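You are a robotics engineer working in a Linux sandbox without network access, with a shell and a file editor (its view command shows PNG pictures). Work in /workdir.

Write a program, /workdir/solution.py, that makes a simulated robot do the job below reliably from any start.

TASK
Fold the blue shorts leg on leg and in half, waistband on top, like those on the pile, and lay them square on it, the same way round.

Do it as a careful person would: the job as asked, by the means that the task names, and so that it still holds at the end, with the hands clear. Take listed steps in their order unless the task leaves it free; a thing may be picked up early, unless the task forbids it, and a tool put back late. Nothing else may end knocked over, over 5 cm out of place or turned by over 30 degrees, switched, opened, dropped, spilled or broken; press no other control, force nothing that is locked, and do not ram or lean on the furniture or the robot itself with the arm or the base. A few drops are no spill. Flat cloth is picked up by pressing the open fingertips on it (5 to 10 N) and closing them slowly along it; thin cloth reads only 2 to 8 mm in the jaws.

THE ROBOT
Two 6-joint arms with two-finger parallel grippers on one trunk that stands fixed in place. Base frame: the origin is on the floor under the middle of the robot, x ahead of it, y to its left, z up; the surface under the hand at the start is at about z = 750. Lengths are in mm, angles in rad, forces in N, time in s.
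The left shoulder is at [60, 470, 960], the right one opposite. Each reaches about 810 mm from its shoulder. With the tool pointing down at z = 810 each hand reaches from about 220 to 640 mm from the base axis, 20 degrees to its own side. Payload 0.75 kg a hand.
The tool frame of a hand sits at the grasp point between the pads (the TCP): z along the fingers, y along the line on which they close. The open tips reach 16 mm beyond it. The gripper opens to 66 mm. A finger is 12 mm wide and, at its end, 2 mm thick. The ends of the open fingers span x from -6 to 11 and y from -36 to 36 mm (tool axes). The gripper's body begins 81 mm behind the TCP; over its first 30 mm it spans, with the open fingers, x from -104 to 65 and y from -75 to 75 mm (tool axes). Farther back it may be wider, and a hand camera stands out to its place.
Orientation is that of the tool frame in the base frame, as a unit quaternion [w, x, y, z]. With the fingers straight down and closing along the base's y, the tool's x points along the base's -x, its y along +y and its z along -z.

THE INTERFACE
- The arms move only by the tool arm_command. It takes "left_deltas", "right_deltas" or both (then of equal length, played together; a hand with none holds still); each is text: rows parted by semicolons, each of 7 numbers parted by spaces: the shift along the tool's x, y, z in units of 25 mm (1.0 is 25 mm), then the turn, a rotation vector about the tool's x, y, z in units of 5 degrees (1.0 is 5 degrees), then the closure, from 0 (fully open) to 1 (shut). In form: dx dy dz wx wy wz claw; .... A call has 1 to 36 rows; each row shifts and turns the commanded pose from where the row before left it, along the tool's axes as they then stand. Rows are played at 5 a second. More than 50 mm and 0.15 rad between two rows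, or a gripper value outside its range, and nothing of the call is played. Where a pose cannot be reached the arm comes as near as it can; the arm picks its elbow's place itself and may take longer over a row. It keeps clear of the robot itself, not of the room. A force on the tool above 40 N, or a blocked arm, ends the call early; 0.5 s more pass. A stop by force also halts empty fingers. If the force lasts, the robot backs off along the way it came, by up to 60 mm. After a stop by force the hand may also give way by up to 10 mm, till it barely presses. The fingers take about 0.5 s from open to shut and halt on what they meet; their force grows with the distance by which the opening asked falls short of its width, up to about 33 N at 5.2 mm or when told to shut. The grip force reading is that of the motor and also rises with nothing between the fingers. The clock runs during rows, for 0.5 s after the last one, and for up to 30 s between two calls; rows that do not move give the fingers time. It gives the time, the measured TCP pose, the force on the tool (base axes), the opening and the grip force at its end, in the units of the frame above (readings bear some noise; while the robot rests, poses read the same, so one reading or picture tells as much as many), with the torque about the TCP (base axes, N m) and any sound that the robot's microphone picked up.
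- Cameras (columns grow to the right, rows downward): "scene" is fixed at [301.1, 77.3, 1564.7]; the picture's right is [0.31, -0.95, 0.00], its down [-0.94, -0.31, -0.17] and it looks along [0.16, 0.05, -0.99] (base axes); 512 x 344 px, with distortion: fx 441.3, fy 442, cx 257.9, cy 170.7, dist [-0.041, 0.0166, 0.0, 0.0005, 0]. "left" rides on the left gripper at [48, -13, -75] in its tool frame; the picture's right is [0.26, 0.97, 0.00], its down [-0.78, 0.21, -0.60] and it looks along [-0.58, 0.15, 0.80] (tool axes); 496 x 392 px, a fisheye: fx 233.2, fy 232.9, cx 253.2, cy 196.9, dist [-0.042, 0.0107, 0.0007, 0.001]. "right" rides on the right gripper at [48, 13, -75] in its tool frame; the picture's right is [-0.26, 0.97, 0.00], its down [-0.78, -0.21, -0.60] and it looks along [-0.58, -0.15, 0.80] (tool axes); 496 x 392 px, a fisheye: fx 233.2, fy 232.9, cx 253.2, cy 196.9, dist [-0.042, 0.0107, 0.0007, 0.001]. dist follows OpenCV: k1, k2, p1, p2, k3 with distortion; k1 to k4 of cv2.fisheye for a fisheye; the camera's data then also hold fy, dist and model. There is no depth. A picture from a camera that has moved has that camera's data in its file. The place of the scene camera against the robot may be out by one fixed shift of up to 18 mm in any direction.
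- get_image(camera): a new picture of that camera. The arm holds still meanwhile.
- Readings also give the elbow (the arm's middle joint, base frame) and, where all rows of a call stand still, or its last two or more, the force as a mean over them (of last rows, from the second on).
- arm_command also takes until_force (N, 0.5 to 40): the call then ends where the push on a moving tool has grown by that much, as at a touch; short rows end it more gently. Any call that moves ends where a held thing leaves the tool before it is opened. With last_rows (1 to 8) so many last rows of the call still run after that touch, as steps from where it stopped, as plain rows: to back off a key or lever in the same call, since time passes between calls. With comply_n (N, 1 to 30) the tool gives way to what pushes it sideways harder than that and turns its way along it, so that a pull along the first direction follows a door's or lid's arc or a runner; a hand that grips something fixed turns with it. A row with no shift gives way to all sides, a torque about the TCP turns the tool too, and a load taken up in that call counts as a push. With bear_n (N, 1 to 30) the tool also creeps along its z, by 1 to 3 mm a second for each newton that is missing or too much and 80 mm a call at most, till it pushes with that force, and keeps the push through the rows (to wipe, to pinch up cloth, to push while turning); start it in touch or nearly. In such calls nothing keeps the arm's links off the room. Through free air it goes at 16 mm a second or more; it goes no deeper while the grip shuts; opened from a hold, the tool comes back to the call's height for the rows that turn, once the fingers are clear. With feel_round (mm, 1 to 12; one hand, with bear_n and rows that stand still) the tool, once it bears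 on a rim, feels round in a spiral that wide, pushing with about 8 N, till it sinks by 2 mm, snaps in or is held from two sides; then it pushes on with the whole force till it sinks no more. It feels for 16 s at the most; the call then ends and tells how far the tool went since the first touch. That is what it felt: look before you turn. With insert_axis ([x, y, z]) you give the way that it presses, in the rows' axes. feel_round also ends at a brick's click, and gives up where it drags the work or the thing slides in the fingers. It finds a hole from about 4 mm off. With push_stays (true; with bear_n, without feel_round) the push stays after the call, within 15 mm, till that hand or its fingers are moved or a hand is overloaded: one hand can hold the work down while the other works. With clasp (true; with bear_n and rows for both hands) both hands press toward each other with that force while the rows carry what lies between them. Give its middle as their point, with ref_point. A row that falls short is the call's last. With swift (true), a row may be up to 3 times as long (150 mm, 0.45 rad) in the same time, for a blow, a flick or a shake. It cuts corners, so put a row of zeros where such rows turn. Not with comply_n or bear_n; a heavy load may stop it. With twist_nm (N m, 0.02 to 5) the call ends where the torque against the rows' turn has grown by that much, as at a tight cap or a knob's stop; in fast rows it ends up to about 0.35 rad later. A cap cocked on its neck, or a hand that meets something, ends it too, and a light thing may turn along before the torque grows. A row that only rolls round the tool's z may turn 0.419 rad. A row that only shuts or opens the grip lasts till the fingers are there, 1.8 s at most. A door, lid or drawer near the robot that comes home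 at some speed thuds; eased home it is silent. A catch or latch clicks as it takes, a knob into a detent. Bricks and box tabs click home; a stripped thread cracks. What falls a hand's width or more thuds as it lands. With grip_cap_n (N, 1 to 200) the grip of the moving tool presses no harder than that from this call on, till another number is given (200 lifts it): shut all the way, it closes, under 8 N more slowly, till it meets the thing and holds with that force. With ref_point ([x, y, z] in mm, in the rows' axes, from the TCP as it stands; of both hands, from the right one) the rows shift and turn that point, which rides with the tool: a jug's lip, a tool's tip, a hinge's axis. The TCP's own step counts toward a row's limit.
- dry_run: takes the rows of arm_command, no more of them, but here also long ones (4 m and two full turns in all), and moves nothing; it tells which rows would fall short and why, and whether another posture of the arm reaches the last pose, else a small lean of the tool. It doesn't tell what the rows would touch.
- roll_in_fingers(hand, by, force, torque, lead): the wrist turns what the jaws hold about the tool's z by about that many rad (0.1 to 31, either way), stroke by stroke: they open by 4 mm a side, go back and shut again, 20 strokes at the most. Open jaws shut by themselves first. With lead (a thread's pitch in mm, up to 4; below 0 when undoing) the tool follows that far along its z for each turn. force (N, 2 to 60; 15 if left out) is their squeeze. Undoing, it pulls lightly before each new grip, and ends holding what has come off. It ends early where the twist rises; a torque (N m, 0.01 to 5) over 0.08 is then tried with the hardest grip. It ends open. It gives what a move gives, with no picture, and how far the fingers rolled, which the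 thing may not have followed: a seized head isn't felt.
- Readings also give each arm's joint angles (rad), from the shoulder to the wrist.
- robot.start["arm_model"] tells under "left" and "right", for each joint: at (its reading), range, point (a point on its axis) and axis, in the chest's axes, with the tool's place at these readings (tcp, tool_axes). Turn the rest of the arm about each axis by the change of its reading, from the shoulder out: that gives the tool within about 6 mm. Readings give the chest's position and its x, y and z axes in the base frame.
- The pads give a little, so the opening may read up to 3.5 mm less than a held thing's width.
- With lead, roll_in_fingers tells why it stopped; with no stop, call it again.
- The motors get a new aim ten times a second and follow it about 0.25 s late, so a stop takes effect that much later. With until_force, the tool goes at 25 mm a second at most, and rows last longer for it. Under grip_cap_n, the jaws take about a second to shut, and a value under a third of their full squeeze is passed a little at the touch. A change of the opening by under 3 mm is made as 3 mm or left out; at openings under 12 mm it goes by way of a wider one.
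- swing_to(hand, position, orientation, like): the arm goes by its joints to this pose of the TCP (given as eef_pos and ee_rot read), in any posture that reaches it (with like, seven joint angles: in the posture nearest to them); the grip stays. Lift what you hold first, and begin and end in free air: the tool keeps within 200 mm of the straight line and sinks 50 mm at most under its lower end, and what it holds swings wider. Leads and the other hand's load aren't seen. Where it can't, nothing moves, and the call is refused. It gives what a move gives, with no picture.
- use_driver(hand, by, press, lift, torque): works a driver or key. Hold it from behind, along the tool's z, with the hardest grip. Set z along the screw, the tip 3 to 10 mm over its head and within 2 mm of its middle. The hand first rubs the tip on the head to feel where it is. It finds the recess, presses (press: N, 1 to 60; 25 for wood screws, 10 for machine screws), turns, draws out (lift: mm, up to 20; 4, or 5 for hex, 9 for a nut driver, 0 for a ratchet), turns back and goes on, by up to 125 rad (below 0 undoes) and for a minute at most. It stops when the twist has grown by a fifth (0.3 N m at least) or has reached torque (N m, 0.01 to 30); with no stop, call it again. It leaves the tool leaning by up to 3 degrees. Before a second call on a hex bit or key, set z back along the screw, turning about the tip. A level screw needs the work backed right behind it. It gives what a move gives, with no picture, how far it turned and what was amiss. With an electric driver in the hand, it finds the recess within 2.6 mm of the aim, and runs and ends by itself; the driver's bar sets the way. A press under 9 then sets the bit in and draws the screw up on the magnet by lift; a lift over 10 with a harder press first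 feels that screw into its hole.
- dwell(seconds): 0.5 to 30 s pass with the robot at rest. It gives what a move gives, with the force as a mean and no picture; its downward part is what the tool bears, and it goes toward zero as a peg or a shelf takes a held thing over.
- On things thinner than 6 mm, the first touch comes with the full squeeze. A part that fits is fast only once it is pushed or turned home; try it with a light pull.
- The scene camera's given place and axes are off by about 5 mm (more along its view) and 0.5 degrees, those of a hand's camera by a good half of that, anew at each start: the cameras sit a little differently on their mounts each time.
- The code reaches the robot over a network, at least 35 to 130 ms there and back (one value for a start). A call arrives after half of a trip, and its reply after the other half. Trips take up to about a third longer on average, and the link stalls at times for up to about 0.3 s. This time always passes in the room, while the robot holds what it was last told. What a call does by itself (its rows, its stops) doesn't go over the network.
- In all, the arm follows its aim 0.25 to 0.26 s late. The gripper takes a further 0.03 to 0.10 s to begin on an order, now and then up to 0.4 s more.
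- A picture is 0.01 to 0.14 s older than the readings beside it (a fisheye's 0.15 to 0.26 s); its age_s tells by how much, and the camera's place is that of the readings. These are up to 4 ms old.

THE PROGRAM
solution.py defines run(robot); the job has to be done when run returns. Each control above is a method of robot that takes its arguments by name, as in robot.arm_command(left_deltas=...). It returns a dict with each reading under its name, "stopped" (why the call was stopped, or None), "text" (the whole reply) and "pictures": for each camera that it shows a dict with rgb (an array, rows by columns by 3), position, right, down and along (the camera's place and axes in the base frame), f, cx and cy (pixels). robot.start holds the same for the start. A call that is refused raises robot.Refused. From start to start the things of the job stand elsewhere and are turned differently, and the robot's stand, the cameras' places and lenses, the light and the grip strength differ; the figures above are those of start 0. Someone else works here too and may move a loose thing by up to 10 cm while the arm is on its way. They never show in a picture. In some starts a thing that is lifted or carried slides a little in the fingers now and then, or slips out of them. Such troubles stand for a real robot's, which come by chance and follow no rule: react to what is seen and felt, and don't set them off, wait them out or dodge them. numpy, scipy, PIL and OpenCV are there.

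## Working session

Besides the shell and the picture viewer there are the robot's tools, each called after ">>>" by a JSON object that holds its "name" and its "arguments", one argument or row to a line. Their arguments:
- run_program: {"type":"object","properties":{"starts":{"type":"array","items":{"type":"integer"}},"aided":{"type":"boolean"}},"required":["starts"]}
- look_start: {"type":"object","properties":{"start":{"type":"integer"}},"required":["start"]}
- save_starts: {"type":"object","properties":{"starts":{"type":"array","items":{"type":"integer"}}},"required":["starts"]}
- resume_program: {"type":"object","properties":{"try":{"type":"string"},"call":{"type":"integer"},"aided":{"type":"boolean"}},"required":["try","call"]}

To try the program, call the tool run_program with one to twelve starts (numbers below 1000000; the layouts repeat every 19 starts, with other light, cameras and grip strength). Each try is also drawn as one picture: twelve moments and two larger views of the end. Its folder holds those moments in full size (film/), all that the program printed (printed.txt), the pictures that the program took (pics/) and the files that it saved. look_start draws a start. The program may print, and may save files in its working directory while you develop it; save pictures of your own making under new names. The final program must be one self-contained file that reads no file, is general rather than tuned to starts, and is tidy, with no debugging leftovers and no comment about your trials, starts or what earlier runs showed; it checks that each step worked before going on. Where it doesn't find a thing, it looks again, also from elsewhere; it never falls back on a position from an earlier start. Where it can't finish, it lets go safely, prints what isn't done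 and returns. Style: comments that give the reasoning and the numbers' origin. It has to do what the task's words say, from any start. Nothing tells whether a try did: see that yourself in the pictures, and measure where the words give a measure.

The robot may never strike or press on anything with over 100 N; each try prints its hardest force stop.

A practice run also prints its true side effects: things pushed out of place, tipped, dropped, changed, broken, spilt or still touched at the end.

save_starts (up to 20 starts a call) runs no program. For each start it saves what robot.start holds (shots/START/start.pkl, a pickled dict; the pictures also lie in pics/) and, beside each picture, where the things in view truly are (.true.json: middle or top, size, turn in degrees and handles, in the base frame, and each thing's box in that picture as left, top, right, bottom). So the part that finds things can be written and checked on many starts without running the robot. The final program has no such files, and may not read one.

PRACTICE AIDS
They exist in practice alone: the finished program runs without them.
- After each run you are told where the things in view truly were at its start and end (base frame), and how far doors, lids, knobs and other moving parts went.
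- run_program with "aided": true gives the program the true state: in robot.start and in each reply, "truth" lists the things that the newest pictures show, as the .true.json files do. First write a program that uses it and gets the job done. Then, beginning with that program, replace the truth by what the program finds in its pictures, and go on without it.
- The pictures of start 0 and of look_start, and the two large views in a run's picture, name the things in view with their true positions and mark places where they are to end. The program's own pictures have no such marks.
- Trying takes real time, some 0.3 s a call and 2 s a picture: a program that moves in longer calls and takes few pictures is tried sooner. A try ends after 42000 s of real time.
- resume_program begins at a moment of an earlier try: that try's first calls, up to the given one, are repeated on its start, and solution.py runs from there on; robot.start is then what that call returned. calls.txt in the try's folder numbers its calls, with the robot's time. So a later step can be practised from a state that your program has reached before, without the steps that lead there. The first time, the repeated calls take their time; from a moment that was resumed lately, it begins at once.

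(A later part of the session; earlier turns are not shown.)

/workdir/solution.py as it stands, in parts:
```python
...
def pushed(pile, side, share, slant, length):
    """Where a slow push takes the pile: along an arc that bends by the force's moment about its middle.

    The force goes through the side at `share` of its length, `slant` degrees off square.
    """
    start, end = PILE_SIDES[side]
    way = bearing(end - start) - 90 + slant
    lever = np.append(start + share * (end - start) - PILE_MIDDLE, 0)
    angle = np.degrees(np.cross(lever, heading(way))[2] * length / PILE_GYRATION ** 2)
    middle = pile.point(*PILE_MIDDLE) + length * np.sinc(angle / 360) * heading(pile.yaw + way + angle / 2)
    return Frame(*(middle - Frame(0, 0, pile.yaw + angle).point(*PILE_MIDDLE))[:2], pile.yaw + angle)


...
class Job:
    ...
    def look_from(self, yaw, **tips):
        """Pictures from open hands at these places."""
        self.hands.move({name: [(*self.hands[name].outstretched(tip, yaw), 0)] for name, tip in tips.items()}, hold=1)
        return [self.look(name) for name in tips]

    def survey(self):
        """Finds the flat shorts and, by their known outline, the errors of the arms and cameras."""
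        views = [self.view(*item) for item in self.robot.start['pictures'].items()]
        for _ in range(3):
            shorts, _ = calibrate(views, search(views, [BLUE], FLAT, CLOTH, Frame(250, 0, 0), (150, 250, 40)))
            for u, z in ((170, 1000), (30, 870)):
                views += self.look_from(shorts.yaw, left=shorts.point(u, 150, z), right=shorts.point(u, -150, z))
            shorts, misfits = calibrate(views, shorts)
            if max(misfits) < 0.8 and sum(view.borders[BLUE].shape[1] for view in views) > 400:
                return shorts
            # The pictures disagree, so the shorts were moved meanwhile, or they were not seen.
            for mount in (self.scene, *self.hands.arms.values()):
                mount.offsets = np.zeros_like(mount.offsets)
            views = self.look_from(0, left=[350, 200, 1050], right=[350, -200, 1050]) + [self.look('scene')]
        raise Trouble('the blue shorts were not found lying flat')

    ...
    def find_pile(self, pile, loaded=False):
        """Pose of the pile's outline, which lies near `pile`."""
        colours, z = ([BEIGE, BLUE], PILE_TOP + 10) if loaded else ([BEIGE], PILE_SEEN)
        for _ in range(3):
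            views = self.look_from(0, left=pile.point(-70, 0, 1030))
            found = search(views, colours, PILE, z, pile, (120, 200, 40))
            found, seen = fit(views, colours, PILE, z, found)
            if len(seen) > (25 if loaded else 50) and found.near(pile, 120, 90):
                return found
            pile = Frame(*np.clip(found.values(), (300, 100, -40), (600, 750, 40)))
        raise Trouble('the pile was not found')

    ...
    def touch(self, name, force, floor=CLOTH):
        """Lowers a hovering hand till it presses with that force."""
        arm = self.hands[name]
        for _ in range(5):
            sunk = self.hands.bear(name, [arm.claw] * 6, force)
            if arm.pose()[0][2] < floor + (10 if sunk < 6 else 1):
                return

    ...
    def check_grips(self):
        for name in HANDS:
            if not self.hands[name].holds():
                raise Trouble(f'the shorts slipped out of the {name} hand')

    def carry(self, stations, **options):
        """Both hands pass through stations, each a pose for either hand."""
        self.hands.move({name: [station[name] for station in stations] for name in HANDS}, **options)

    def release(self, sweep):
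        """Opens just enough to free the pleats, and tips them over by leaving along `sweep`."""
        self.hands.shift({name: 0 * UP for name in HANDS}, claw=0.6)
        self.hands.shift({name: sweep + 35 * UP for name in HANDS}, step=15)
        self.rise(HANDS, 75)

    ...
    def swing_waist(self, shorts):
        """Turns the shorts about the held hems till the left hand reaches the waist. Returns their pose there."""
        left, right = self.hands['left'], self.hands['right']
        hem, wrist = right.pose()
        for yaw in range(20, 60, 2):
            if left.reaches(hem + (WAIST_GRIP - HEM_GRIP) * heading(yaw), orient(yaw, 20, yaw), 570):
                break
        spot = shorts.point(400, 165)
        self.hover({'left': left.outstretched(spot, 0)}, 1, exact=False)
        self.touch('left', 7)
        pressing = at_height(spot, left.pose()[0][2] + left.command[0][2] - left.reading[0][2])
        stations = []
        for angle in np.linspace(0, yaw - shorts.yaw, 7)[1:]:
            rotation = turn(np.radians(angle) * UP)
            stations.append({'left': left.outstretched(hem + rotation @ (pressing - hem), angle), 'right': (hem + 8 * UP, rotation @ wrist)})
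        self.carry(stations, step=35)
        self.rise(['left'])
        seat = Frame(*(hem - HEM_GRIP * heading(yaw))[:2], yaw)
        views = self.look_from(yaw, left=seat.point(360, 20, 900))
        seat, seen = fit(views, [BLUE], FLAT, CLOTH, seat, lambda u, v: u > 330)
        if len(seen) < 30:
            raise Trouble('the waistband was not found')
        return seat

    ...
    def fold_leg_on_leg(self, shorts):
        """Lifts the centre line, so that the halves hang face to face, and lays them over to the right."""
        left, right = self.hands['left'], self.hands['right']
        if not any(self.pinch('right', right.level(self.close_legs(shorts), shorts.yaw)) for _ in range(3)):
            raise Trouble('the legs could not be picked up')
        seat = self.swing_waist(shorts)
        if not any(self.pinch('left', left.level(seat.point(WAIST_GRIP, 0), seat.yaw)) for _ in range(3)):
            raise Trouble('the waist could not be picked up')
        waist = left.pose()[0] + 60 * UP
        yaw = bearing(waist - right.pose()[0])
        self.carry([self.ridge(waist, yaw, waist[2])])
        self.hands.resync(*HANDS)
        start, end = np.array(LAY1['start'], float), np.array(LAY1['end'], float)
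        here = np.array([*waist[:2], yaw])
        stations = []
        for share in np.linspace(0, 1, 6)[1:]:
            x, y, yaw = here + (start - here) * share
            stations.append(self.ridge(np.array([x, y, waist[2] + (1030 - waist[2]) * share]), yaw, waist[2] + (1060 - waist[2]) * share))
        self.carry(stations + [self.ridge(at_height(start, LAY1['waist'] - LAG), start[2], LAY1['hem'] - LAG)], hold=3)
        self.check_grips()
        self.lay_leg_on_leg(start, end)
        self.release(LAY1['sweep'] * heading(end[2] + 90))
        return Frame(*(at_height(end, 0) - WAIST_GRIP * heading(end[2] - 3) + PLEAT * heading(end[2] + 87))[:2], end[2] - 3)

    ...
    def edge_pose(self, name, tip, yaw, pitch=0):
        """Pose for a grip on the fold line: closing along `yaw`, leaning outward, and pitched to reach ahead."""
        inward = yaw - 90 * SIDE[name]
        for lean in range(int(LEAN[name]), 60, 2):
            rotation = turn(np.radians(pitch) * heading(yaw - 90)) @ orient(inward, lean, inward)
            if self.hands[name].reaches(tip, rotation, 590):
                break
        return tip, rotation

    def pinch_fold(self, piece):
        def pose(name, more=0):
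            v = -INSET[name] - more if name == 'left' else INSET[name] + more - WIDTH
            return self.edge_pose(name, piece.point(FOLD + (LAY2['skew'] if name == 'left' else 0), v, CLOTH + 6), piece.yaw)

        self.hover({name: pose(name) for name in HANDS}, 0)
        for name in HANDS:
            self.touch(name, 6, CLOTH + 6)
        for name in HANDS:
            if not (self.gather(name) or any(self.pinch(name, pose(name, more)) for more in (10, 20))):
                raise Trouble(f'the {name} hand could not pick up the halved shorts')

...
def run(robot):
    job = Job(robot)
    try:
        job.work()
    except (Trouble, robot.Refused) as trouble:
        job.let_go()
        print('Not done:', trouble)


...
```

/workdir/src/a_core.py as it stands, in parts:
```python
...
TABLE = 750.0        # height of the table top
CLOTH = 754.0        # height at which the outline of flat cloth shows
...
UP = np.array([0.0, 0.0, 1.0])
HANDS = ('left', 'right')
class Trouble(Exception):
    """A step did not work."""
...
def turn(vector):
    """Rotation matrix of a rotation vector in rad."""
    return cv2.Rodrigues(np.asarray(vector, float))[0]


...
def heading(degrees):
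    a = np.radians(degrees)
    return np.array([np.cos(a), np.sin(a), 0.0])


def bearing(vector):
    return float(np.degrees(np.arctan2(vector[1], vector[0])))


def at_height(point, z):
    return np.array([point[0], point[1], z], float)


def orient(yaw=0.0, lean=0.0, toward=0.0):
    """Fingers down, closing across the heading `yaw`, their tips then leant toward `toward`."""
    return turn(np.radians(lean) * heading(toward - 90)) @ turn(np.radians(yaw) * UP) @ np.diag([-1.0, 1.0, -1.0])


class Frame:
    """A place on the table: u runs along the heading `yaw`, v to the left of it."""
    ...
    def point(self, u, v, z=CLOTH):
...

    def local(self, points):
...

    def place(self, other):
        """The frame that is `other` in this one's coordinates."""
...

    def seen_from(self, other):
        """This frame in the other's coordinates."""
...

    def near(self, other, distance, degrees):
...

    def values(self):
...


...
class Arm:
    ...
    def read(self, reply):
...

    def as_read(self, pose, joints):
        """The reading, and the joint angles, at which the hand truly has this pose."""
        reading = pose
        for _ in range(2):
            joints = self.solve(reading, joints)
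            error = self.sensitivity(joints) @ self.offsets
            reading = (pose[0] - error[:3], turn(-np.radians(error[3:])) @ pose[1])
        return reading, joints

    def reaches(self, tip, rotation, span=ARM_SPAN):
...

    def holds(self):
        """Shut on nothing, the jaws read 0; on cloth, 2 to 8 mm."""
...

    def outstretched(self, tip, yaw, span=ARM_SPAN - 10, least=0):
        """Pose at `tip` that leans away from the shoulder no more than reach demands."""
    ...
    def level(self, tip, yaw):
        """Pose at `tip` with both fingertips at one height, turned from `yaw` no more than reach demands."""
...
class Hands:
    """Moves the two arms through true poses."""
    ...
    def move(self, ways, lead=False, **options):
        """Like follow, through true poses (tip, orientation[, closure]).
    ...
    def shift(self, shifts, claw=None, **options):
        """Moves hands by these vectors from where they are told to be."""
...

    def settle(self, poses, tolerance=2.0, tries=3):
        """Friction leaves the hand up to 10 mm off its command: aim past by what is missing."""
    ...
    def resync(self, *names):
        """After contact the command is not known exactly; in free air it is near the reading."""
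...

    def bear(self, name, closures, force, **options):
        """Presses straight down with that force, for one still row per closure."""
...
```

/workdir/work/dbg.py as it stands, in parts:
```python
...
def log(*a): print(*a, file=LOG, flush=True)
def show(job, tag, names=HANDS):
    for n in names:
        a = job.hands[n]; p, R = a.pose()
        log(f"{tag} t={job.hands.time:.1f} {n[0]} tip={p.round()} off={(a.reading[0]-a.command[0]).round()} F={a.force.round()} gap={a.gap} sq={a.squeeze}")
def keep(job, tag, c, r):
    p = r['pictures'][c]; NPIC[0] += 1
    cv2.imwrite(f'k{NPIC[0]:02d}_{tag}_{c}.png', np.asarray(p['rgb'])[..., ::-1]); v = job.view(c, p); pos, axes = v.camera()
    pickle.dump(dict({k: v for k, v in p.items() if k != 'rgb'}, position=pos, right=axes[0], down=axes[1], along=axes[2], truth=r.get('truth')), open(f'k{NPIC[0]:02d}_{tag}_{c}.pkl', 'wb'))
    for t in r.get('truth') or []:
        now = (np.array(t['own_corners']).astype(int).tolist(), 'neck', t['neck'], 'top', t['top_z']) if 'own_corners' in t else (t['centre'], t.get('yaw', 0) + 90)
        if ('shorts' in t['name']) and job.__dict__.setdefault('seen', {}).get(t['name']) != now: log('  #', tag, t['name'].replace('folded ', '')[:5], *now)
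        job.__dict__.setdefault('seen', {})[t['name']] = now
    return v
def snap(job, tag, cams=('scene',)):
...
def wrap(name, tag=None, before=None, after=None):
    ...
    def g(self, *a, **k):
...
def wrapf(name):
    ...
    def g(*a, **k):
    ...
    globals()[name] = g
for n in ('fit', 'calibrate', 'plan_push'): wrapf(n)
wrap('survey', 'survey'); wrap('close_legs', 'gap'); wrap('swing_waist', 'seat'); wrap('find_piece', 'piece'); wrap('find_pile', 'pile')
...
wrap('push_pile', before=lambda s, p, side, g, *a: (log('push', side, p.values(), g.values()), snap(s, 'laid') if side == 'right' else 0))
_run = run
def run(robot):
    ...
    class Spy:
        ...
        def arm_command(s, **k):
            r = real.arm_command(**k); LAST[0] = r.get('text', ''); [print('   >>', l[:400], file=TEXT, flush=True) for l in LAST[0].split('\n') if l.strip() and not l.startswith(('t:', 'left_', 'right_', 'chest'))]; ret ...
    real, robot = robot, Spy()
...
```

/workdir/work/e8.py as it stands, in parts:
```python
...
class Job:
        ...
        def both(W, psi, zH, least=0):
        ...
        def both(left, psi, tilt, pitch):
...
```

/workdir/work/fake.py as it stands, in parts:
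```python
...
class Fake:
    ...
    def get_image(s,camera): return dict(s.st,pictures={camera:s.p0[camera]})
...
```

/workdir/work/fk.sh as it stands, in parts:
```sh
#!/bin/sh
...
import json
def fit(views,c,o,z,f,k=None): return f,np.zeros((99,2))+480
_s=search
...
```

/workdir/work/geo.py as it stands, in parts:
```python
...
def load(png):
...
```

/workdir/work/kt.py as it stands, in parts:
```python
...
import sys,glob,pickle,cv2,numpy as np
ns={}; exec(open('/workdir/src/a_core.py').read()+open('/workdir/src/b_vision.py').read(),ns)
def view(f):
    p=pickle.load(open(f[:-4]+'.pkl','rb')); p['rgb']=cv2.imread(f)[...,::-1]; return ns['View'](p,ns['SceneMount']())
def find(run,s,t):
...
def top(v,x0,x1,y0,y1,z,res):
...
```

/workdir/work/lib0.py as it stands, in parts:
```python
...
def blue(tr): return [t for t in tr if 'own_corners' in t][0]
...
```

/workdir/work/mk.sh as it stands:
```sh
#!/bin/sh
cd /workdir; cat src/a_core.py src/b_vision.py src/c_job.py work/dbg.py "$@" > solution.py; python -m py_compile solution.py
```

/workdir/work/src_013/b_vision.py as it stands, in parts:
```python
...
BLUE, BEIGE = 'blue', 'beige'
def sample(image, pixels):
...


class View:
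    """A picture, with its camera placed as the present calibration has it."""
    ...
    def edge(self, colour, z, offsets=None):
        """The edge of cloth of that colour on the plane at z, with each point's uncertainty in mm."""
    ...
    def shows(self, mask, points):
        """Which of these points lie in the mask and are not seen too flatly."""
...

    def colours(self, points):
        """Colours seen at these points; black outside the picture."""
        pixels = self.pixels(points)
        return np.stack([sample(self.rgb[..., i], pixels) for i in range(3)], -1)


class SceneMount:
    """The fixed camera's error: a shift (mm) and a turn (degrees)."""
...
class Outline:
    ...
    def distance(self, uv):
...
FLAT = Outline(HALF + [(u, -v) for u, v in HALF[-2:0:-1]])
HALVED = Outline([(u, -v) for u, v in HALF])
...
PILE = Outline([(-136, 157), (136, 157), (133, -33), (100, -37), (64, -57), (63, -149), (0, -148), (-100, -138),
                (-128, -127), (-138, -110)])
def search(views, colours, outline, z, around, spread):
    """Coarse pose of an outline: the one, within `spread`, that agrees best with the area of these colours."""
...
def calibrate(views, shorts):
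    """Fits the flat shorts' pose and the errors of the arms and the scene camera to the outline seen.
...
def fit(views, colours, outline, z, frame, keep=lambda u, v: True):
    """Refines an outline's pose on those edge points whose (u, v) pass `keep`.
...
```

```bash
cd /workdir; cp -r src work/src_014; cat > src/c_job.py <<'E'


# ------------------------------------------------------------ pushing the pile

PILE_TOP = 782.0                        # two pairs of 16 mm
PILE_SEEN = 776.0                       # height at which its outline shows
PACKET_SEEN = 802.0                     # the same for the folded shorts on top of it
PILE_MIDDLE = np.array([-12.0, 12.0])   # centroid of its outline
PILE_GYRATION = 125.0                   # radius of gyration of that outline
# The pile stands beyond the right hand's reach. Here both hands reach all of it.
PARKED = Frame(365, 190, -7)


class PileSide:
    """A straight stretch of the pile's edge, with the pile to its right, and how the open fingertips push it.

    `slants` bound the push's angle off square, as the pads' friction does. To steer by such an angle the
    hand has to creep along the edge: `creep` gives that per mm pushed, at no slant and per unit of slope.
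    The fingers lean by `lean` degrees and meet the edge when told to be `contact` mm outside it.
    """

    def __init__(self, start, end, slants, creep, lean, contact):
        self.start, self.end = np.array(start, float), np.array(end, float)
        self.slants, self.creep, self.lean, self.contact = slants, creep, lean, contact
        self.inward = bearing(self.end - self.start) - 90

    def spot(self, share):
        return self.start + share * (self.end - self.start)

    def pushed(self, pile, share, slant, length):
        """Where a slow push takes the pile: along an arc that bends by the force's moment about its middle."""
        way = self.inward + slant
        lever = np.append(self.spot(share) - PILE_MIDDLE, 0)
        angle = np.degrees(np.cross(lever, heading(way))[2] * length / PILE_GYRATION ** 2)
        middle = pile.point(*PILE_MIDDLE) + length * np.sinc(angle / 360) * heading(pile.yaw + way + angle / 2)
        return Frame(*(middle - Frame(0, 0, pile.yaw + angle).point(*PILE_MIDDLE))[:2], pile.yaw + angle)

    def plan(self, pile, goal):
        """The push (share of the side, slant, length) that ends nearest the goal; a degree counts as 2 mm."""
        return least_squares(lambda push: (self.pushed(pile, *push).values() - goal.values()) * [1, 1, 2], [0.5, 0, 100],
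                             bounds=([0.1, self.slants[0], 0], [0.9, self.slants[1], 600]), x_scale=[0.1, 5, 30]).x

    def pose(self, arm, pile, push, outside, done=0.0):
        """The hand's pose when it has pushed by `done` mm; both fingertips stay on the straight stretch."""
        share, slant, _ = push
        creep = done * (self.creep[0] + self.creep[1] * np.tan(np.radians(slant)))
        spot = self.spot(np.clip(share, 0.2, 0.8)) + (creep * heading(self.inward + 90) - outside * heading(self.inward))[:2]
        pile = self.pushed(pile, share, slant, done)
        tip, yaw = pile.point(*spot, TABLE), pile.yaw + self.inward
        leans = [orient(yaw, lean, yaw) for lean in range(self.lean, -60, -3)]
        return tip, next((rotation for rotation in leans if arm.reaches(tip, rotation, 570)), leans[0])


# On the left the hand leans over the pile, to clear the rail at the table's edge; on the right, away from the cloth.
LEFT_SIDE = PileSide((-100, 157), (100, 157), slants=(-19, 15), creep=(0.0, 0.15), lean=-20, contact=16)
RIGHT_SIDE = PileSide((20, -148), (-100, -135), slants=(-15, 9), creep=(0.04, 0.4), lean=15, contact=-8)


# --------------------------------------------------------------------- the job

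SIDE = {'left': 1, 'right': -1}
PLEAT = 30.0      # a pinch gathers this much cloth from either side: half the opening
LAG = 15.0        # a sinking hand trails its command by this much
# First fold. The centre line is lifted at these distances from the hems, and 6 mm to the right of it,
# because the lower half gives up twice that to the standing pleat.
HEM_GRIP, WAIST_GRIP, GRIP_ASIDE = 50.0, 435.0, -6.0
# The waist grip's (x, y) and the centre line's heading before and after the halves are laid over: from
# as far right as the left hand reaches, by the length of the hanging halves, to where the right hand just
# clears the trunk. At the first, the grips are so high that the halves just brush the table.
HANGING, LAID = np.array([680.0, -10, 40]), np.array([600.0, 242, 15])
WAIST_HIGH, HEM_HIGH = 968.0, 1025.0
# Second fold, in the frame of HALVED: the pairs on the pile keep 270 of the 483 mm on top. The left grip
# is just inside the seam; the right one is far enough inside the edge at -288 to take both halves.
FOLD = 213.0
FOLD_GRIPS = {'left': -20.0, 'right': -246.0}
FOLD_LEANS = {'left': 25, 'right': 33}   # outward, so that the hands stay apart and off the cloth


class Job:
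    def __init__(self, robot):
        self.robot, self.hands, self.scene = robot, Hands(robot), SceneMount()
        self.home = None   # where the pile belongs

    # ---- looking

    def view(self, camera, picture):
        return View(picture, self.scene if camera == 'scene' else self.hands[camera])

    def look(self, camera):
        return self.view(camera, self.robot.get_image(camera=camera)['pictures'][camera])

    def look_from(self, yaw, **tips):
        """Pictures from open hands at these places."""
        self.hands.move({name: [(*self.hands[name].outstretched(tip, yaw), 0)] for name, tip in tips.items()}, hold=1)
        return [self.look(name) for name in tips]

    def overview(self):
        return self.look_from(0, left=[350, 200, 1050], right=[350, -200, 1050]) + [self.look('scene')]

    def survey(self, views):
        """Finds the flat shorts and, by their known outline, the errors of the arms and cameras."""
        for _ in range(3):
            shorts, _ = calibrate(views, search(views, [BLUE], FLAT, CLOTH, Frame(250, 0, 0), (150, 250, 40)))
            for u, z in ((170, 1000), (30, 870)):
                views += self.look_from(shorts.yaw, left=shorts.point(u, 150, z), right=shorts.point(u, -150, z))
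            shorts, misfits = calibrate(views, shorts)
            if max(misfits) < 0.8 and sum(view.borders[BLUE].shape[1] for view in views) > 400:
                return shorts
            # The pictures disagree, so the shorts were moved meanwhile, or they were not seen.
            for mount in (self.scene, *self.hands.arms.values()):
                mount.offsets = np.zeros_like(mount.offsets)
            views = self.overview()
        raise Trouble('the blue shorts were not found lying flat')

    def find_waist(self, seat):
        """Pose of the flat shorts as the part near the waistband has it; the rest may be rucked."""
        for z in (900, 980):
            views = self.look_from(seat.yaw, left=seat.point(360, 20, z))
            found, seen = fit(views, [BLUE], FLAT, CLOTH, seat, lambda u, v: u > 330)
            if len(seen) >= 30:
                return found
        raise Trouble('the waistband was not found')

    def find_piece(self, near):
        """Pose of the halved shorts."""
        views = self.look_from(near.yaw, left=near.point(200, 60, 980), right=near.point(200, -280, 980)) + [self.look('scene')]
        for spread in ((80, 80, 20), (160, 250, 45)):
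            piece, seen = locate(views, [BLUE], HALVED, CLOTH + 8, near, spread)
            if len(seen) >= 80:
                return piece
            views = self.overview()
        raise Trouble('the shorts do not lie leg on leg')

    def find_pile(self, near, loaded=False):
        """Pose of the pile's outline, bare or with the shorts on it."""
        colours, z = ([BEIGE, BLUE], PILE_TOP + 10) if loaded else ([BEIGE], PILE_SEEN)
        for elsewhere in (0, 200, -200, 0):
            views = self.look_from(0, left=near.point(-70, elsewhere, 1030))
            pile, seen = locate(views, colours, PILE, z, near, (120, 200, 40))
            if len(seen) > (25 if loaded else 50):
                if elsewhere == 0 and pile.near(near, 120, 90):
                    return pile
                # Seen from so far aside, the outline is less sure.
                return locate(self.look_from(0, left=pile.point(-70, 0, 1030)), colours, PILE, z, pile, (40, 40, 15))[0]
        raise Trouble('the pile was not found')

    def overhangs(self, pile):
        """By how much the shorts pass the pile's far, near, left and right edge; NaN for one that is out of sight."""
        view = self.look('scene')
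        grid = np.stack(np.meshgrid(np.arange(-200, 200, 2.0), np.arange(-220, 220, 2.0)), -1).reshape(-1, 2)
        cloth = grid[view.shows(view.blue, pile.point(grid[:, :1], grid[:, 1:], PACKET_SEEN))]
        if len(cloth) < 5000:   # a quarter of the folded shorts
            return np.full(4, np.nan)
        outward = np.array([(1, 0), (-1, 0), (0, 1), (0, -1)])
        reach = np.percentile(cloth @ outward.T, 99.7, axis=0)
        beyond = cloth[np.argmax(cloth @ outward.T, axis=0)] + 10 * outward
        visible = view.shows(~view.blue, pile.point(beyond[:, :1], beyond[:, 1:], PACKET_SEEN))
        return np.where(visible, reach - (PILE.corners @ outward.T).max(0), np.nan)

    # ---- touching

    def hover(self, poses, claw, height=12, exact=True):
        self.hands.move({name: [(tip + (height + 30) * UP, rotation, claw), (tip + height * UP, rotation)]
                         for name, (tip, rotation) in poses.items()})
        if exact:
            self.hands.settle({name: (tip + height * UP, rotation) for name, (tip, rotation) in poses.items()})

    def approach(self, poses, claw, exact=True):
        """Hovers over the shorts; backs off and tells so if they were moved while the arms were on their way."""
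        before = self.look('scene')
        self.hover(poses, claw, exact=exact)
        if self.look('scene').shows_moved(before):
            self.rise(list(poses), 120)
            return False
        return True

    def touch(self, name, force, floor=CLOTH):
        """Lowers a hovering hand till it presses with that force."""
        arm = self.hands[name]
        self.hands.bear(name, [arm.claw] * 7, force)
        # Friction can stall the hand in the air for a second, so the higher it stops, the longer it has to stay.
        for doubt in (4, 7, 10, 13, 16):
            if self.hands.bear(name, [arm.claw] * 4, force) < 1.5 and arm.pose()[0][2] < floor + doubt:
                return

    def rise(self, names, height=70):
        self.hands.shift({name: height * UP for name in names})
        self.hands.resync(*names)

    def gather(self, name):
        """Shuts the pressing fingertips slowly along the cloth; tells whether they hold it."""
        arm, closures = self.hands[name], [*np.linspace(0, 0.7, 7)[1:], 1, 1]
        self.hands.bear(name, closures, 6)
        if arm.gap >= 12:
            # The call ended early, as it does when cloth slides from under a finger.
            self.hands.bear(name, [closure for closure in closures if closure > 1 - arm.gap / 66], 6)
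        if arm.holds() and arm.squeeze < 15:
            # The fingers halted on the soft pleat: a second bite gives the full squeeze.
            self.hands.bear(name, [1 - (arm.gap + 5) / 66, 1], 6)
        if not arm.holds():
            self.hands.shift({name: 0 * UP}, claw=0)
            self.rise([name], 60)
        return arm.holds()

    def pinch(self, name, pose):
        self.hover({name: pose}, 0)
        self.touch(name, 6, pose[0][2])
        return self.gather(name)

    def check_grips(self):
        for name in HANDS:
            if not self.hands[name].holds():
                raise Trouble(f'the shorts slipped out of the {name} hand')

    def carry(self, stations, **options):
        """Both hands pass through stations, each a pose for either hand."""
        self.hands.move({name: [station[name] for station in stations] for name in HANDS}, **options)

    def release(self, sweep):
        """Opens just enough to free the pleats, and tips them over by leaving along `sweep`."""
        self.hands.shift({name: 0 * UP for name in HANDS}, claw=0.6)
        self.hands.shift({name: sweep + 35 * UP for name in HANDS}, step=15)
        self.rise(HANDS, 75)

    # ---- first fold

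    def leg_poses(self, shorts, lengths):
        """Poses of shut hands that press on the legs near the hems, leaning so that the wrists clear the trunk."""
        poses = {}
        for name, length in lengths.items():
            arm, side = self.hands[name], SIDE[name]
            end, rotation = shorts.point(45, side * (150 - length)), orient(shorts.yaw, 22, shorts.yaw - 110 * side)
            poses[name] = (shorts.point(45, side * 150), rotation if arm.reaches(end, rotation) else arm.outstretched(end, shorts.yaw)[1])
        return poses

    def slide_legs(self, shorts, lengths):
        """The hovering hands press on the legs and slide them inward by these lengths."""
        for name in lengths:
            self.touch(name, 8)
        self.hands.shift({name: -SIDE[name] * length * shorts.v for name, length in lengths.items()}, step=15)
        self.rise(list(lengths))

    def close_legs(self):
        """Finds the shorts and butts the legs' inner edges, so that one pinch can take both."""
        lengths = {name: 55 for name in HANDS}   # 30 mm to the middle, and 25 that the soft arms and the cloth lose
        views = [self.view(*item) for item in self.robot.start['pictures'].items()]
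        for _ in range(3):
            shorts = self.survey(views)
            if self.approach(self.leg_poses(shorts, lengths), 1, exact=False):
                self.slide_legs(shorts, lengths)
                return shorts
            views = self.overview()
        raise Trouble('the shorts keep being moved')

    def pinch_hems(self, shorts):
        """The right hand takes both legs where they meet, once no gap shows between them."""
        left, right = self.hands['left'], self.hands['right']
        for _ in range(5):
            self.hands.move({'left': [(*left.outstretched(shorts.point(300, 280, 850), 0), 1)],
                             'right': [(*right.outstretched(shorts.point(25, 0, 830), shorts.yaw), 0)]}, hold=1)
            u, v = shorts.local(self.look('right').edge(BLUE, CLOTH)[0]).T
            # A narrow eye stays open below the crotch and marks the middle.
            inner = (np.abs(v) < 60) & (u > HEM_GRIP)
            gap, eye = v[inner & (u < 105)], v[inner & (u < 180)]
            if len(gap) >= 4:
                lengths = {name: np.percentile(SIDE[name] * (gap - np.mean(gap)), 85) + 25 for name in HANDS}
                self.hover(self.leg_poses(shorts, lengths), 1, exact=False)
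                self.slide_legs(shorts, lengths)
            elif self.pinch('right', right.level(shorts.point(HEM_GRIP, GRIP_ASIDE + (np.mean(eye) if len(eye) else 0)), shorts.yaw)):
                return
        raise Trouble('the legs could not be picked up together')

    def swing_waist(self, shorts):
        """Turns the shorts about the held hems till the left hand reaches the waist. Returns their pose there."""
        left, right = self.hands['left'], self.hands['right']
        hem, wrist = right.pose()
        for yaw in range(20, 60, 2):
            if left.reaches(hem + (WAIST_GRIP - HEM_GRIP) * heading(yaw), orient(yaw, 20, yaw), 570):
                break
        hip = shorts.point(400, 165)
        self.hover({'left': left.outstretched(hip, 0)}, 1, exact=False)
        self.touch('left', 7)
        pressing = at_height(hip, left.commanded_height())
        stations = []
        for angle in np.linspace(0, yaw - shorts.yaw, 7)[1:]:
            rotation = turn(np.radians(angle) * UP)
            stations.append({'left': left.outstretched(hem + rotation @ (pressing - hem), angle), 'right': (hem + 8 * UP, rotation @ wrist)})
        self.carry(stations, step=35)
        self.rise(['left'])
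        return Frame(*(hem - HEM_GRIP * heading(yaw))[:2], yaw)

    def pinch_waist(self, seat):
        for _ in range(3):
            seat = self.find_waist(seat)
            if self.pinch('left', self.hands['left'].level(seat.point(WAIST_GRIP, GRIP_ASIDE), seat.yaw)):
                return
        raise Trouble('the waist could not be picked up')

    def ridge(self, place, waist_height, hem_height):
        """Poses of the hands that hold the centre line 4 mm short of taut, with the waist grip at (x, y, heading)."""
        waist, yaw, span = at_height(place, waist_height), place[2], WAIST_GRIP - HEM_GRIP - 4
        hem = at_height(waist - np.sqrt(span ** 2 - (hem_height - waist_height) ** 2) * heading(yaw), hem_height)
        return {'left': self.hands['left'].outstretched(waist, yaw, 590), 'right': self.hands['right'].outstretched(hem, yaw, 555)}

    def lift_centre_line(self):
        """Lifts the centre line till the halves hang face to face, clear of the table, then lowers them onto it."""
        waist = self.hands['left'].pose()[0]
        here, z = np.array([*waist[:2], bearing(waist - self.hands['right'].pose()[0])]), waist[2] + 60
        self.carry([self.ridge(here, z, z)])
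        self.hands.resync(*HANDS)
        self.check_grips()
        stations = [self.ridge(here + (HANGING - here) * share, z + (1030 - z) * share, z + (1060 - z) * share)
                    for share in np.linspace(0, 1, 6)[1:]]
        self.carry(stations + [self.ridge(HANGING, WAIST_HIGH - LAG, HEM_HIGH - LAG)], hold=3)
        self.check_grips()

    def lay_leg_on_leg(self):
        """Draws the hanging halves to the left as they sink, so that they trail out flat to the right."""
        low, stations = 768.0, []   # where the grips end: the height of a standing pleat
        for share in np.linspace(0, 1, 10)[1:]:
            # Level at first, to tip the edges the right way; then down as fast as the cloth pays out.
            high = 1 - np.interp(share, (0, 0.15, 0.3, 0.5, 0.75, 1), (0, 0.03, 0.17, 0.4, 0.7, 1))
            stations.append(self.ridge(HANGING + (LAID - HANGING) * share,
                                       low - LAG + (WAIST_HIGH - low) * high, low - LAG + (HEM_HIGH - low) * high))
        self.carry(stations, step=140, swift=True)
        self.check_grips()

    def fold_leg_on_leg(self):
        """Returns the pose of the halved shorts."""
        shorts = self.close_legs()
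        self.home = Frame(420, shorts.origin[1] + 550, 0)   # the pile is looked for to their left
        self.pinch_hems(shorts)
        self.pinch_waist(self.swing_waist(shorts))
        self.lift_centre_line()
        self.lay_leg_on_leg()
        self.release(35 * heading(LAID[2] + 90))
        # The pleats flatten to the left of the grips, the waist's less than the hems'.
        grip = Frame(LAID[0], LAID[1], LAID[2] - 5)
        return self.find_piece(grip.place(Frame(-WAIST_GRIP, PLEAT, 0)))

    # ---- bringing the pile within reach

    def edge_pose(self, name, tip, yaw, pitch=0):
        """Pose for a grip on the fold line: closing along `yaw`, leaning outward, and pitched to reach ahead."""
        inward = yaw - 90 * SIDE[name]
        for lean in range(FOLD_LEANS[name], 60, 2):
            rotation = turn(np.radians(pitch) * heading(yaw - 90)) @ orient(inward, lean, inward)
            if self.hands[name].reaches(tip, rotation, 590):
                break
        return tip, rotation

    def make_room(self, piece):
        """Slides the halved shorts to the right till they are 30 mm clear of the parking place; 10 will do."""
        def shortfall(clearance):
            seam = piece.point(np.arange(0, 480, 20.0)[:, None], 0)
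            for by in range(0, 600, 5):
                uv = PARKED.local(seam - by * piece.v)
                if uv[:, 1].max() < -80 and PILE.distance(uv).min() > clearance:
                    break
            return by

        for _ in range(4):
            if shortfall(10) == 0:
                return piece
            # Pressed, not pinched, they stay flat. They keep their heading if drawn ahead of their centre of weight.
            by = shortfall(30)
            self.hover({'right': self.edge_pose('right', piece.point(262, -215, CLOTH + 6), piece.yaw)}, 0, exact=False)
            self.touch('right', 7, CLOTH + 6)
            self.hands.shift({'right': -(by + 12) * piece.v}, step=25)
            self.rise(['right'])
            piece = self.find_piece(piece.place(Frame(0, -by, 0)))
        raise Trouble('the halved shorts could not be slid aside')

    def stand_by(self, pile, side, push):
        """Brings the open left hand over the place where a push begins."""
        tip, rotation = side.pose(self.hands['left'], pile, push, 32)
        self.hands.move({'left': [(tip + 130 * UP, rotation, 0)]})

    def push(self, pile, side, push):
        """Slides the pile with two open fingertips that ride on the table beside it. Returns where it should then lie."""
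        arm = self.hands['left']
        self.hover({'left': side.pose(arm, pile, push, 32)}, 0, 45)
        self.touch('left', 3, TABLE + 3)
        if arm.pose()[0][2] < PILE_TOP - 12:   # else they came down on it
            way = [side.pose(arm, pile, push, side.contact, done) for done in np.linspace(0, push[2], 2 + int(push[2] / 60))]
            z = arm.commanded_height()
            self.hands.move({'left': [(at_height(tip, z), rotation) for tip, rotation in way]}, step=25, bear_n=3,
                            insert_axis=[float(v) for v in way[0][1].T @ -UP])
            pile = side.pushed(pile, *push)
            self.hands.resync('left')
            self.hands.shift({'left': 15 * UP - 30 * heading(pile.yaw + side.inward)})
        self.rise(['left'], 120)
        return pile

    def push_to(self, pile, side, goal, find):
        """Pushes till the pile is at the goal or this side gets it no nearer. Returns where it is then seen."""
        for _ in range(3):
            push = side.plan(pile, goal)
            if push[2] < 15 or pile.near(goal, 25, 10):
                break
            self.stand_by(pile, side, push)
            pile = find(self.push(pile, side, push))
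        return pile

    def park_pile(self):
        """Notes where the pile belongs and slides it to where both hands reach it."""
        for _ in range(3):
            self.home = self.find_pile(self.home)
            self.stand_by(self.home, LEFT_SIDE, LEFT_SIDE.plan(self.home, PARKED))
            # Unless it was moved while the arm was on its way, its edge still fits.
            points = self.look('left').edge(BEIGE, PILE_SEEN)[0]
            if np.sum(np.abs(PILE.distance(self.home.local(points))) < 12) > 0.4 * len(points):
                break
        pile = self.push_to(self.home, LEFT_SIDE, PARKED, self.find_pile)
        if not pile.near(PARKED, 60, 20):
            self.push_to(pile, RIGHT_SIDE, self.home, self.find_pile)
            raise Trouble('the pile could not be brought within reach')
        return pile

    # ---- second fold

    def pinch_fold(self, piece):
        """Both hands take the fold line near its ends; one that gets nothing tries farther in."""
        def pose(name, inward=0):
            return self.edge_pose(name, piece.point(FOLD, FOLD_GRIPS[name] - SIDE[name] * inward, CLOTH + 6), piece.yaw)

        for _ in range(3):
            piece = self.find_piece(piece)
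            if self.approach({name: pose(name) for name in HANDS}, 0):
                break
        else:
            raise Trouble('the shorts keep being moved')
        # With both hands down first, neither pinch can turn the cloth under the other.
        for name in HANDS:
            self.touch(name, 6, CLOTH + 6)
        for name in HANDS:
            if not (self.gather(name) or any(self.pinch(name, pose(name, inward)) for inward in (10, 20))):
                raise Trouble(f'the {name} hand could not pick up the halved shorts')

    def fold_line(self, left, yaw, span, pitch):
        """Poses of the hands that hold the fold line level and across `yaw`, with the left grip at `left`."""
        return {'left': self.edge_pose('left', left, yaw, pitch),
                'right': self.edge_pose('right', left - span * heading(yaw + 90), yaw, pitch)}

    def hang_beyond(self, aim, span):
        """Lifts the fold line till legs and seat hang face to face, and carries them over the pile's far edge."""
        left, right = (self.hands[name].pose()[0] for name in HANDS)
        yaw, start = bearing(left - right) - 90, self.lay_point(aim, 0)
        self.carry([self.fold_line(left + 60 * UP, yaw, span, 3)])
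        self.hands.resync(*HANDS)
        self.check_grips()
        # The seat hangs 245 mm low, so at 1050 it clears the pile.
        self.carry([self.fold_line(at_height(left, 940), yaw, span, 5),
                    self.fold_line(at_height(left + (start - left) / 4, 1060), yaw + (aim.yaw - yaw) / 4, span, 15),
                    self.fold_line(at_height(start - 20 * aim.u, 1050), aim.yaw, span, 45)])
        self.carry([self.fold_line(start - LAG * UP, aim.yaw, span, 45)], hold=2)
        self.check_grips()

    @staticmethod
    def lay_point(aim, share):
        """The left grip's way: from 50 mm beyond the pile to a pleat's width inside its near edge, on a slight arch."""
        high = 1 - share + 0.12 * np.sin(np.pi * share)
        return aim.point(185 + (PLEAT - 138 - 185) * share, 156 + FOLD_GRIPS['left'], PILE_TOP + 18 + 210 * high)

    def lay_on_pile(self, aim, span):
        """Draws the hanging shorts toward the robot, so that the legs come to lie below and the waistband on top."""
        def station(share):
            return self.fold_line(self.lay_point(aim, share), aim.yaw - share, span, 45 - 38 * share)

        # In stretches, each of which makes up for what friction held back in the one before.
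        for shares in ((0.1, 0.2, 0.3), (0.4, 0.5, 0.6, 0.7), (0.8, 0.87, 0.92), (0.96, 1)):
            self.carry([station(share) for share in shares], lead=True)
        self.hands.settle(station(1), 5, 1)
        self.check_grips()

    def fold_onto(self, pile):
        """Lays the held shorts on the pile, and again with a better aim if they are not centred on it."""
        span = np.linalg.norm((self.hands['left'].pose()[0] - self.hands['right'].pose()[0])[:2])
        offset = np.zeros(2)
        for _ in range(3):
            self.hang_beyond(pile.place(Frame(*offset, 0)), span)
            now, seen = locate([self.look('scene')], [BEIGE], PILE, PILE_SEEN, pile, (60, 60, 15))
            if len(seen) > 50 and not now.near(pile, 15, 5):
                pile = now
                continue
            self.lay_on_pile(pile.place(Frame(*offset, 0)), span)
            far, _, left, right = self.overhangs(pile)
            # The near edge lies where the hands put it, so half of a miss at the far edge is left over.
            miss = np.nan_to_num([(far + offset[0]) / 2, (left - right) / 2])
            if np.abs(miss).max() < 8:
                break
            offset = np.clip(offset - miss, -25, 25)
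        else:
            if self.hands['left'].pose()[0][2] > PILE_TOP + 100:
                raise Trouble('the pile keeps being moved')
        self.release(0 * UP)
        self.hands.move({'right': [(np.array([330.0, -250, 1000]), orient(), 0)]})
        return pile

    # ---- all of it

    def work(self):
        piece = self.make_room(self.fold_leg_on_leg())
        pile = self.park_pile()
        self.pinch_fold(piece)
        pile = self.fold_onto(pile)
        # The shorts now hide the pile; from here on it is followed by their outline.
        beneath = pile.seen_from(self.find_pile(pile, loaded=True))
        self.hands.move({'left': [(np.array([330.0, 520, 1000]), orient(), 0)]})
        overhangs = np.nan_to_num(self.overhangs(pile))
        pile = self.push_to(pile, RIGHT_SIDE, self.home, lambda near: self.find_pile(near, loaded=True).place(beneath))
        if overhangs.max() > 15 or overhangs.min() < -25:
            raise Trouble(f'the shorts are not square on the pile: they pass its far, near, left and right edge by {overhangs.round()} mm')
        if not pile.near(self.home, 50, 30):
            raise Trouble('the pile is not back in its place')

    def let_go(self):
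        """Lowers what is still held, opens and lifts the hands clear."""
        self.hands.resync(*HANDS)
        holding = [name for name in HANDS if self.hands[name].holds()]
        if holding:
            self.hands.shift({name: min(0, PILE_TOP + 20 - self.hands[name].pose()[0][2]) * UP for name in holding}, step=25)
        self.hands.shift({name: 0 * UP for name in HANDS}, claw=0)
        self.hands.shift({name: max(0, 900 - self.hands[name].pose()[0][2]) * UP for name in HANDS})


def run(robot):
    job = Job(robot)
    try:
        job.work()
        print('Done: the shorts lie folded on the pile.')
    except (Trouble, robot.Refused) as trouble:
        job.let_go()
        print('Not done:', trouble)
E
python - <<'E'
p='/workdir/src/a_core.py'; s=open(p).read()
s=s.replace('''    def as_read(self''','''    def commanded_height(self):
        """The true height that the command stands for; it lies below what the hand presses on."""
        return self.pose()[0][2] + self.command[0][2] - self.reading[0][2]

    def as_read(self''')
open(p,'w').write(s)
p='/workdir/src/b_vision.py'; s=open(p).read()
s=s.replace('''    def colours(self, points):
        """Colours seen at these points; black outside the picture."""
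        pixels = self.pixels(points)
        return np.stack([sample(self.rgb[..., i], pixels) for i in range(3)], -1)
''','''    def shows_moved(self, earlier):
        """Whether, since an earlier picture of this fixed camera, blue cloth has both bared and covered some table."""
        strips = [cv2.erode((a.blue & b.table).astype(np.uint8), np.ones((4, 4))) for a, b in ((self, earlier), (earlier, self))]
        return min(strip.sum() for strip in strips) > 100
''')
s+='''

def locate(views, colours, outline, z, around, spread):
    return fit(views, colours, outline, z, search(views, colours, outline, z, around, spread))
'''
open(p,'w').write(s)
p='/workdir/work/kt.py'; s=open(p).read()
s=s.replace("def view(f):","ns['View'].colours=lambda self,points: np.stack([ns['sample'](self.rgb[...,i],self.pixels(points)) for i in range(3)],-1)\ndef view(f):",1)
open(p,'w').write(s)
p='/workdir/work/dbg.py'; s=open(p).read()
a=s.index("for n in ('fit'"); b=s.index("_run = run")
s=s[:a]+'''for n in ('fit', 'calibrate'): wrapf(n)
_plan = PileSide.plan
def plan(self, pile, goal):
    r = _plan(self, pile, goal); log('  = plan_push', r); return r
PileSide.plan = plan
wrap('survey', 'survey'); wrap('pinch_hems', 'gap'); wrap('find_waist', 'seat'); wrap('find_piece', 'piece'); wrap('find_pile', 'pile')
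wrap('approach', 'appr'); wrap('overhangs', 'over'); wrap('park_pile', 'park'); wrap('fold_onto', 'top2')
wrap('touch', after=lambda s, n, *a: show(s, 'touch', [n])); wrap('gather', after=lambda s, n, *a: show(s, 'pinch', [n]))
wrap('rise', before=lambda s, n, *a: show(s, 'rise', n))
wrap('make_room')
wrap('lay_leg_on_leg', before=lambda s, *a: (show(s, 'top'), snap(s, 'top')), after=lambda s, *a: (show(s, 'down'), snap(s, 'down')))
wrap('lay_on_pile', before=lambda s, p, span, *a: (log('span', span, p.values()), show(s, 'top2')), after=lambda s, *a: show(s, 'down2'))
wrap('push_to', before=lambda s, p, side, g, *a: log('push', 'left' if side is LEFT_SIDE else 'right', p.values(), g.values()))
'''+s[b:]
s=s.replace('''gap={a.gap} sq={a.squeeze}")''','''roll={66 * R[2, 1]:.1f} gap={a.gap} sq={a.squeeze}")''')
s=s.replace("if l.strip() and not l.startswith(","if l.strip() and 'joints allow' not in l and not l.startswith(")
open(p,'w').write(s)
E
sed -i "s/def fit(views,c,o,z,f,k=None): return f,np.zeros((99,2))+480/def fit(views,c,o,z,f,k=None): return f,np.zeros((99,2))+480\nJob.overhangs=lambda s,p: np.array([0,0,30.,0])/" work/fk.sh; work/mk.sh; work/fk.sh 0 1 5 8 9 11 15
```

```text
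== 0
Not done: the shorts are not square on the pile: they pass its far, near, left and right edge by [ 0.  0. 30.  0.] mm
!! FAILED Trouble('the shorts are not square on the pile: they pass its far, near, left and right edge by [ 0.  0. 30.  0.] mm')
== 1
Not done: the shorts are not square on the pile: they pass its far, near, left and right edge by [ 0.  0. 30.  0.] mm
!! FAILED Trouble('the shorts are not square on the pile: they pass its far, near, left and right edge by [ 0.  0. 30.  0.] mm')
== 5
Not done: the shorts are not square on the pile: they pass its far, near, left and right edge by [ 0.  0. 30.  0.] mm
!! FAILED Trouble('the shorts are not square on the pile: they pass its far, near, left and right edge by [ 0.  0. 30.  0.] mm')
== 8
Not done: the shorts are not square on the pile: they pass its far, near, left and right edge by [ 0.  0. 30.  0.] mm
!! FAILED Trouble('the shorts are not square on the pile: they pass its far, near, left and right edge by [ 0.  0. 30.  0.] mm')
== 9
Not done: the shorts are not square on the pile: they pass its far, near, left and right edge by [ 0.  0. 30.  0.] mm
!! FAILED Trouble('the shorts are not square on the pile: they pass its far, near, left and right edge by [ 0.  0. 30.  0.] mm')
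== 11
Not done: the shorts are not square on the pile: they pass its far, near, left and right edge by [ 0.  0. 30.  0.] mm
!! FAILED Trouble('the shorts are not square on the pile: they pass its far, near, left and right edge by [ 0.  0. 30.  0.] mm')
== 15
Not done: the shorts are not square on the pile: they pass its far, near, left and right edge by [ 0.  0. 30.  0.] mm
!! FAILED Trouble('the shorts are not square on the pile: they pass its far, near, left and right edge by [ 0.  0. 30.  0.] mm')
```

```bash
cd /workdir; python - <<'E'
p='src/c_job.py'; s=open(p).read()
def rep(a,b):
    global s
    assert a in s, a
    s=s.replace(a,b)
rep('''        for elsewhere in (0, 200, -200, 0):
            views = self.look_from(0, left=near.point(-70, elsewhere, 1030))
            pile, seen = locate(views, colours, PILE, z, near, (120, 200, 40))
            if len(seen) > (25 if loaded else 50):
                if elsewhere == 0 and pile.near(near, 120, 90):
                    return pile
                # Seen from so far aside, the outline is less sure.
                return locate(self.look_from(0, left=pile.point(-70, 0, 1030)), colours, PILE, z, pile, (40, 40, 15))[0]
        raise Trouble('the pile was not found')
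''','''        for aside in (0, -60, 60, -120):
            views = self.look_from(0, left=near.point(-70, aside, 1030))
            pile, seen = locate(views, colours, PILE, z, near, (120, 200, 40))
            if len(seen) > (25 if loaded else 50):
                if pile.near(near, 120, 90):
                    return pile
                near = pile   # seen from so far aside, the outline is less sure
        raise Trouble('the pile was not found')
''')
rep('''            if len(gap) >= 4:
                lengths = {name: np.percentile(SIDE[name] * (gap - np.mean(gap)), 85) + 25 for name in HANDS}
''','''            lengths = {name: edge + 25 for name in HANDS if len(gap) >= 4 and (edge := np.percentile(SIDE[name] * gap, 85)) > 0}
            if lengths:
''')
rep("uv[:, 1].max() < -80","uv[:, 1].max() < -20")
rep('''        self.carry([self.fold_line(start - LAG * UP, aim.yaw, span, 45)], hold=2)
        self.check_grips()

    @static''','''        self.check_grips()

    @static''')
rep('''        # In stretches, each''','''        self.carry([self.fold_line(self.lay_point(aim, 0) - LAG * UP, aim.yaw, span, 45)], hold=2)
        # In stretches, each''')
rep('''                pile = now
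                continue
''','''                pile = now   # it was moved meanwhile
''')
rep('''        else:
            if self.hands['left'].pose()[0][2] > PILE_TOP + 100:
                raise Trouble('the pile keeps being moved')
''','')
open(p,'w').write(s)
E
cd work; cat > t6.py <<'E'
from onpile import *
def num(s): return np.array([float(x) for x in re.findall(r'-?[\d.]+',s)])
for run in sys.argv[1:]:
  for d in sorted(glob.glob(f'/workdir/runs/{run}_start*')):
    s=d.split('start')[1]; t=open(d+'/log.txt').read()
    P=Frame(*num(re.search(r'= push_pile t=\d+ \[(.*?)\]',t).group(1)))
    v=view(find(run,s,'top2_scene')); S,seen=locate([v],[BEIGE],PILE,776,P,(60,60,15))
    F=Frame(*num(re.search(r'= find_piece t=\d+ \[(.*?)\]',t).group(1)))
    out=[]
    for tag in ('down_scene','piece_scene'):
        v=view(find(run,s,tag)); c=F.point(HALVED.corners[:,:1],HALVED.corners[:,1:],762); m=np.zeros(v.blue.shape,'u1'); cv2.fillPoly(m,[np.int32(v.pixels(c))],1); m=cv2.erode(m,np.ones((31,31)))
        arm=(m>0)&~v.blue; b=v.rgb.max(2); out+=[int(cv2.erode((v.table&(m>0)).astype('u1'),np.ones((4,4))).sum()), int(np.percentile(b[arm],95)) if arm.any() else 0]
    print(run,s,S.seen_from(P).values().round(),len(seen),out,int(np.median(b[v.table])),re.findall(r'n=(\d+)\n= find_piece',t))
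E
python t6.py 013 014
python - <<'E'
import pickle,numpy as np
ns={}; exec(''.join(open('/workdir/src/'+f).read() for f in ('a_core.py','b_vision.py','c_job.py')),ns); globals().update(ns)
for n in range(19):
    v=View(pickle.load(open(f'/workdir/shots/{n}/start.pkl','rb'))['pictures']['scene'],SceneMount()); ones=np.ones(v.blue.shape)
    def margin(p,d): return next((k for k in range(-100,200,5) if not v.shows(ones,PARKED.point(*(np.array(p)+k*np.array(d)),802)[None])[0]),200)
    print(n,v.given[0].round(),'far',margin((136,150),(1,0)),margin((136,-30),(1,0)),'left',margin((130,157),(0,1)),margin((-60,157),(0,1)),'right',margin((50,-149),(0,-1)),'near',margin((-138,0),(-1,0)))
E
```

```text
013 119 [ 1. -0. -0.] 100 [0, 64, 0, 95] 208 ['258']
013 120 [ 0. -0.  0.] 95 [0, 119, 0, 0] 182 ['282']
013 121 [-1.  1. -1.] 58 [0, 55, 0, 0] 180 ['249']
013 122 [-0. -1. -0.] 94 [0, 72, 0, 49] 203 ['225']
013 123 [ 0. -1. -0.] 108 [0, 66, 0, 98] 216 ['247']
013 125 [-1.  1.  0.] 112 [6, 100, 0, 62] 213 ['241']
013 126 [ 1. -1. -0.] 105 [0, 75, 0, 0] 177 ['202']
013 127 [-1. -2. -0.] 135 [0, 70, 0, 0] 209 ['249']
013 128 [-0.  0. -1.] 42 [0, 60, 0, 34] 164 ['152']
013 129 [0. 0. 0.] 60 [154, 122, 0, 47] 204 ['213']
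013 134 [-2. -0.  1.] 62 [130, 133, 0, 40] 201 ['203']
013 136 [ 2. -3.  0.] 107 [0, 52, 0, 54] 171 ['296']
014 120 [-1. -1.  1.] 89 [0, 119, 0, 0] 181 ['247', '188']
014 122 [-0. -1. -0.] 80 [0, 70, 0, 53] 204 ['281', '223']
014 123 [-1. -2. -1.] 122 [0, 74, 0, 93] 216 ['218', '219']
014 126 [ 1. -0. -0.] 115 [0, 73, 0, 0] 179 ['292', '307']
014 127 [ 0. -2.  0.] 129 [109, 109, 0, 91] 210 ['201', '237']
014 128 [-1.  0. -1.] 43 [0, 27, 0, 35] 164 ['220', '280']
014 129 [ 0. -0. -0.] 66 [192, 117, 0, 46] 202 ['230', '193']
014 134 [-2. -1.  1.] 76 [89, 136, 0, 39] 200 ['180', '277']
0 [ 301.   77. 1565.] far 190 200 left 200 200 right 200 near 150
1 [ 434. -165. 1575.] far 135 200 left 170 90 right 200 near 155
2 [ 115.  188. 1567.] far 200 200 left 200 200 right 200 near 100
3 [ 243.  186. 1575.] far 200 200 left 200 200 right 200 near 80
4 [ 511. -104. 1542.] far -100 35 left -30 -40 right 200 near 200
5 [ 540.  182. 1546.] far -25 125 left -30 190 right 200 near 200
6 [ 304.   31. 1568.] far 25 200 left 15 135 right 200 near 200
7 [  74.   91. 1522.] far 200 200 left 200 180 right 200 near 70
8 [ 144.  -33. 1536.] far 200 200 left 200 200 right 200 near 200
9 [ 216.  109. 1561.] far 200 200 left 150 175 right 200 near 85
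10 [ 107.  251. 1519.] far 200 200 left 200 65 right 200 near 5
11 [ 584.  -61. 1557.] far -100 25 left -100 -25 right 200 near 200
12 [ 535.   53. 1553.] far 40 70 left 140 145 right 200 near 200
13 [ 570.  141. 1524.] far -30 40 left -75 160 right 200 near 200
14 [ 202.  -90. 1560.] far 185 200 left 140 50 right 200 near 170
15 [ 152.  -15. 1552.] far 200 200 left 200 120 right 200 near 125
16 [ 270.   49. 1584.] far 200 200 left 130 155 right 200 near 120
17 [ 309.   72. 1580.] far 80 200 left 50 180 right 200 near 200
18 [ 502.  136. 1569.] far -80 60 left -100 145 right 200 near 200
```

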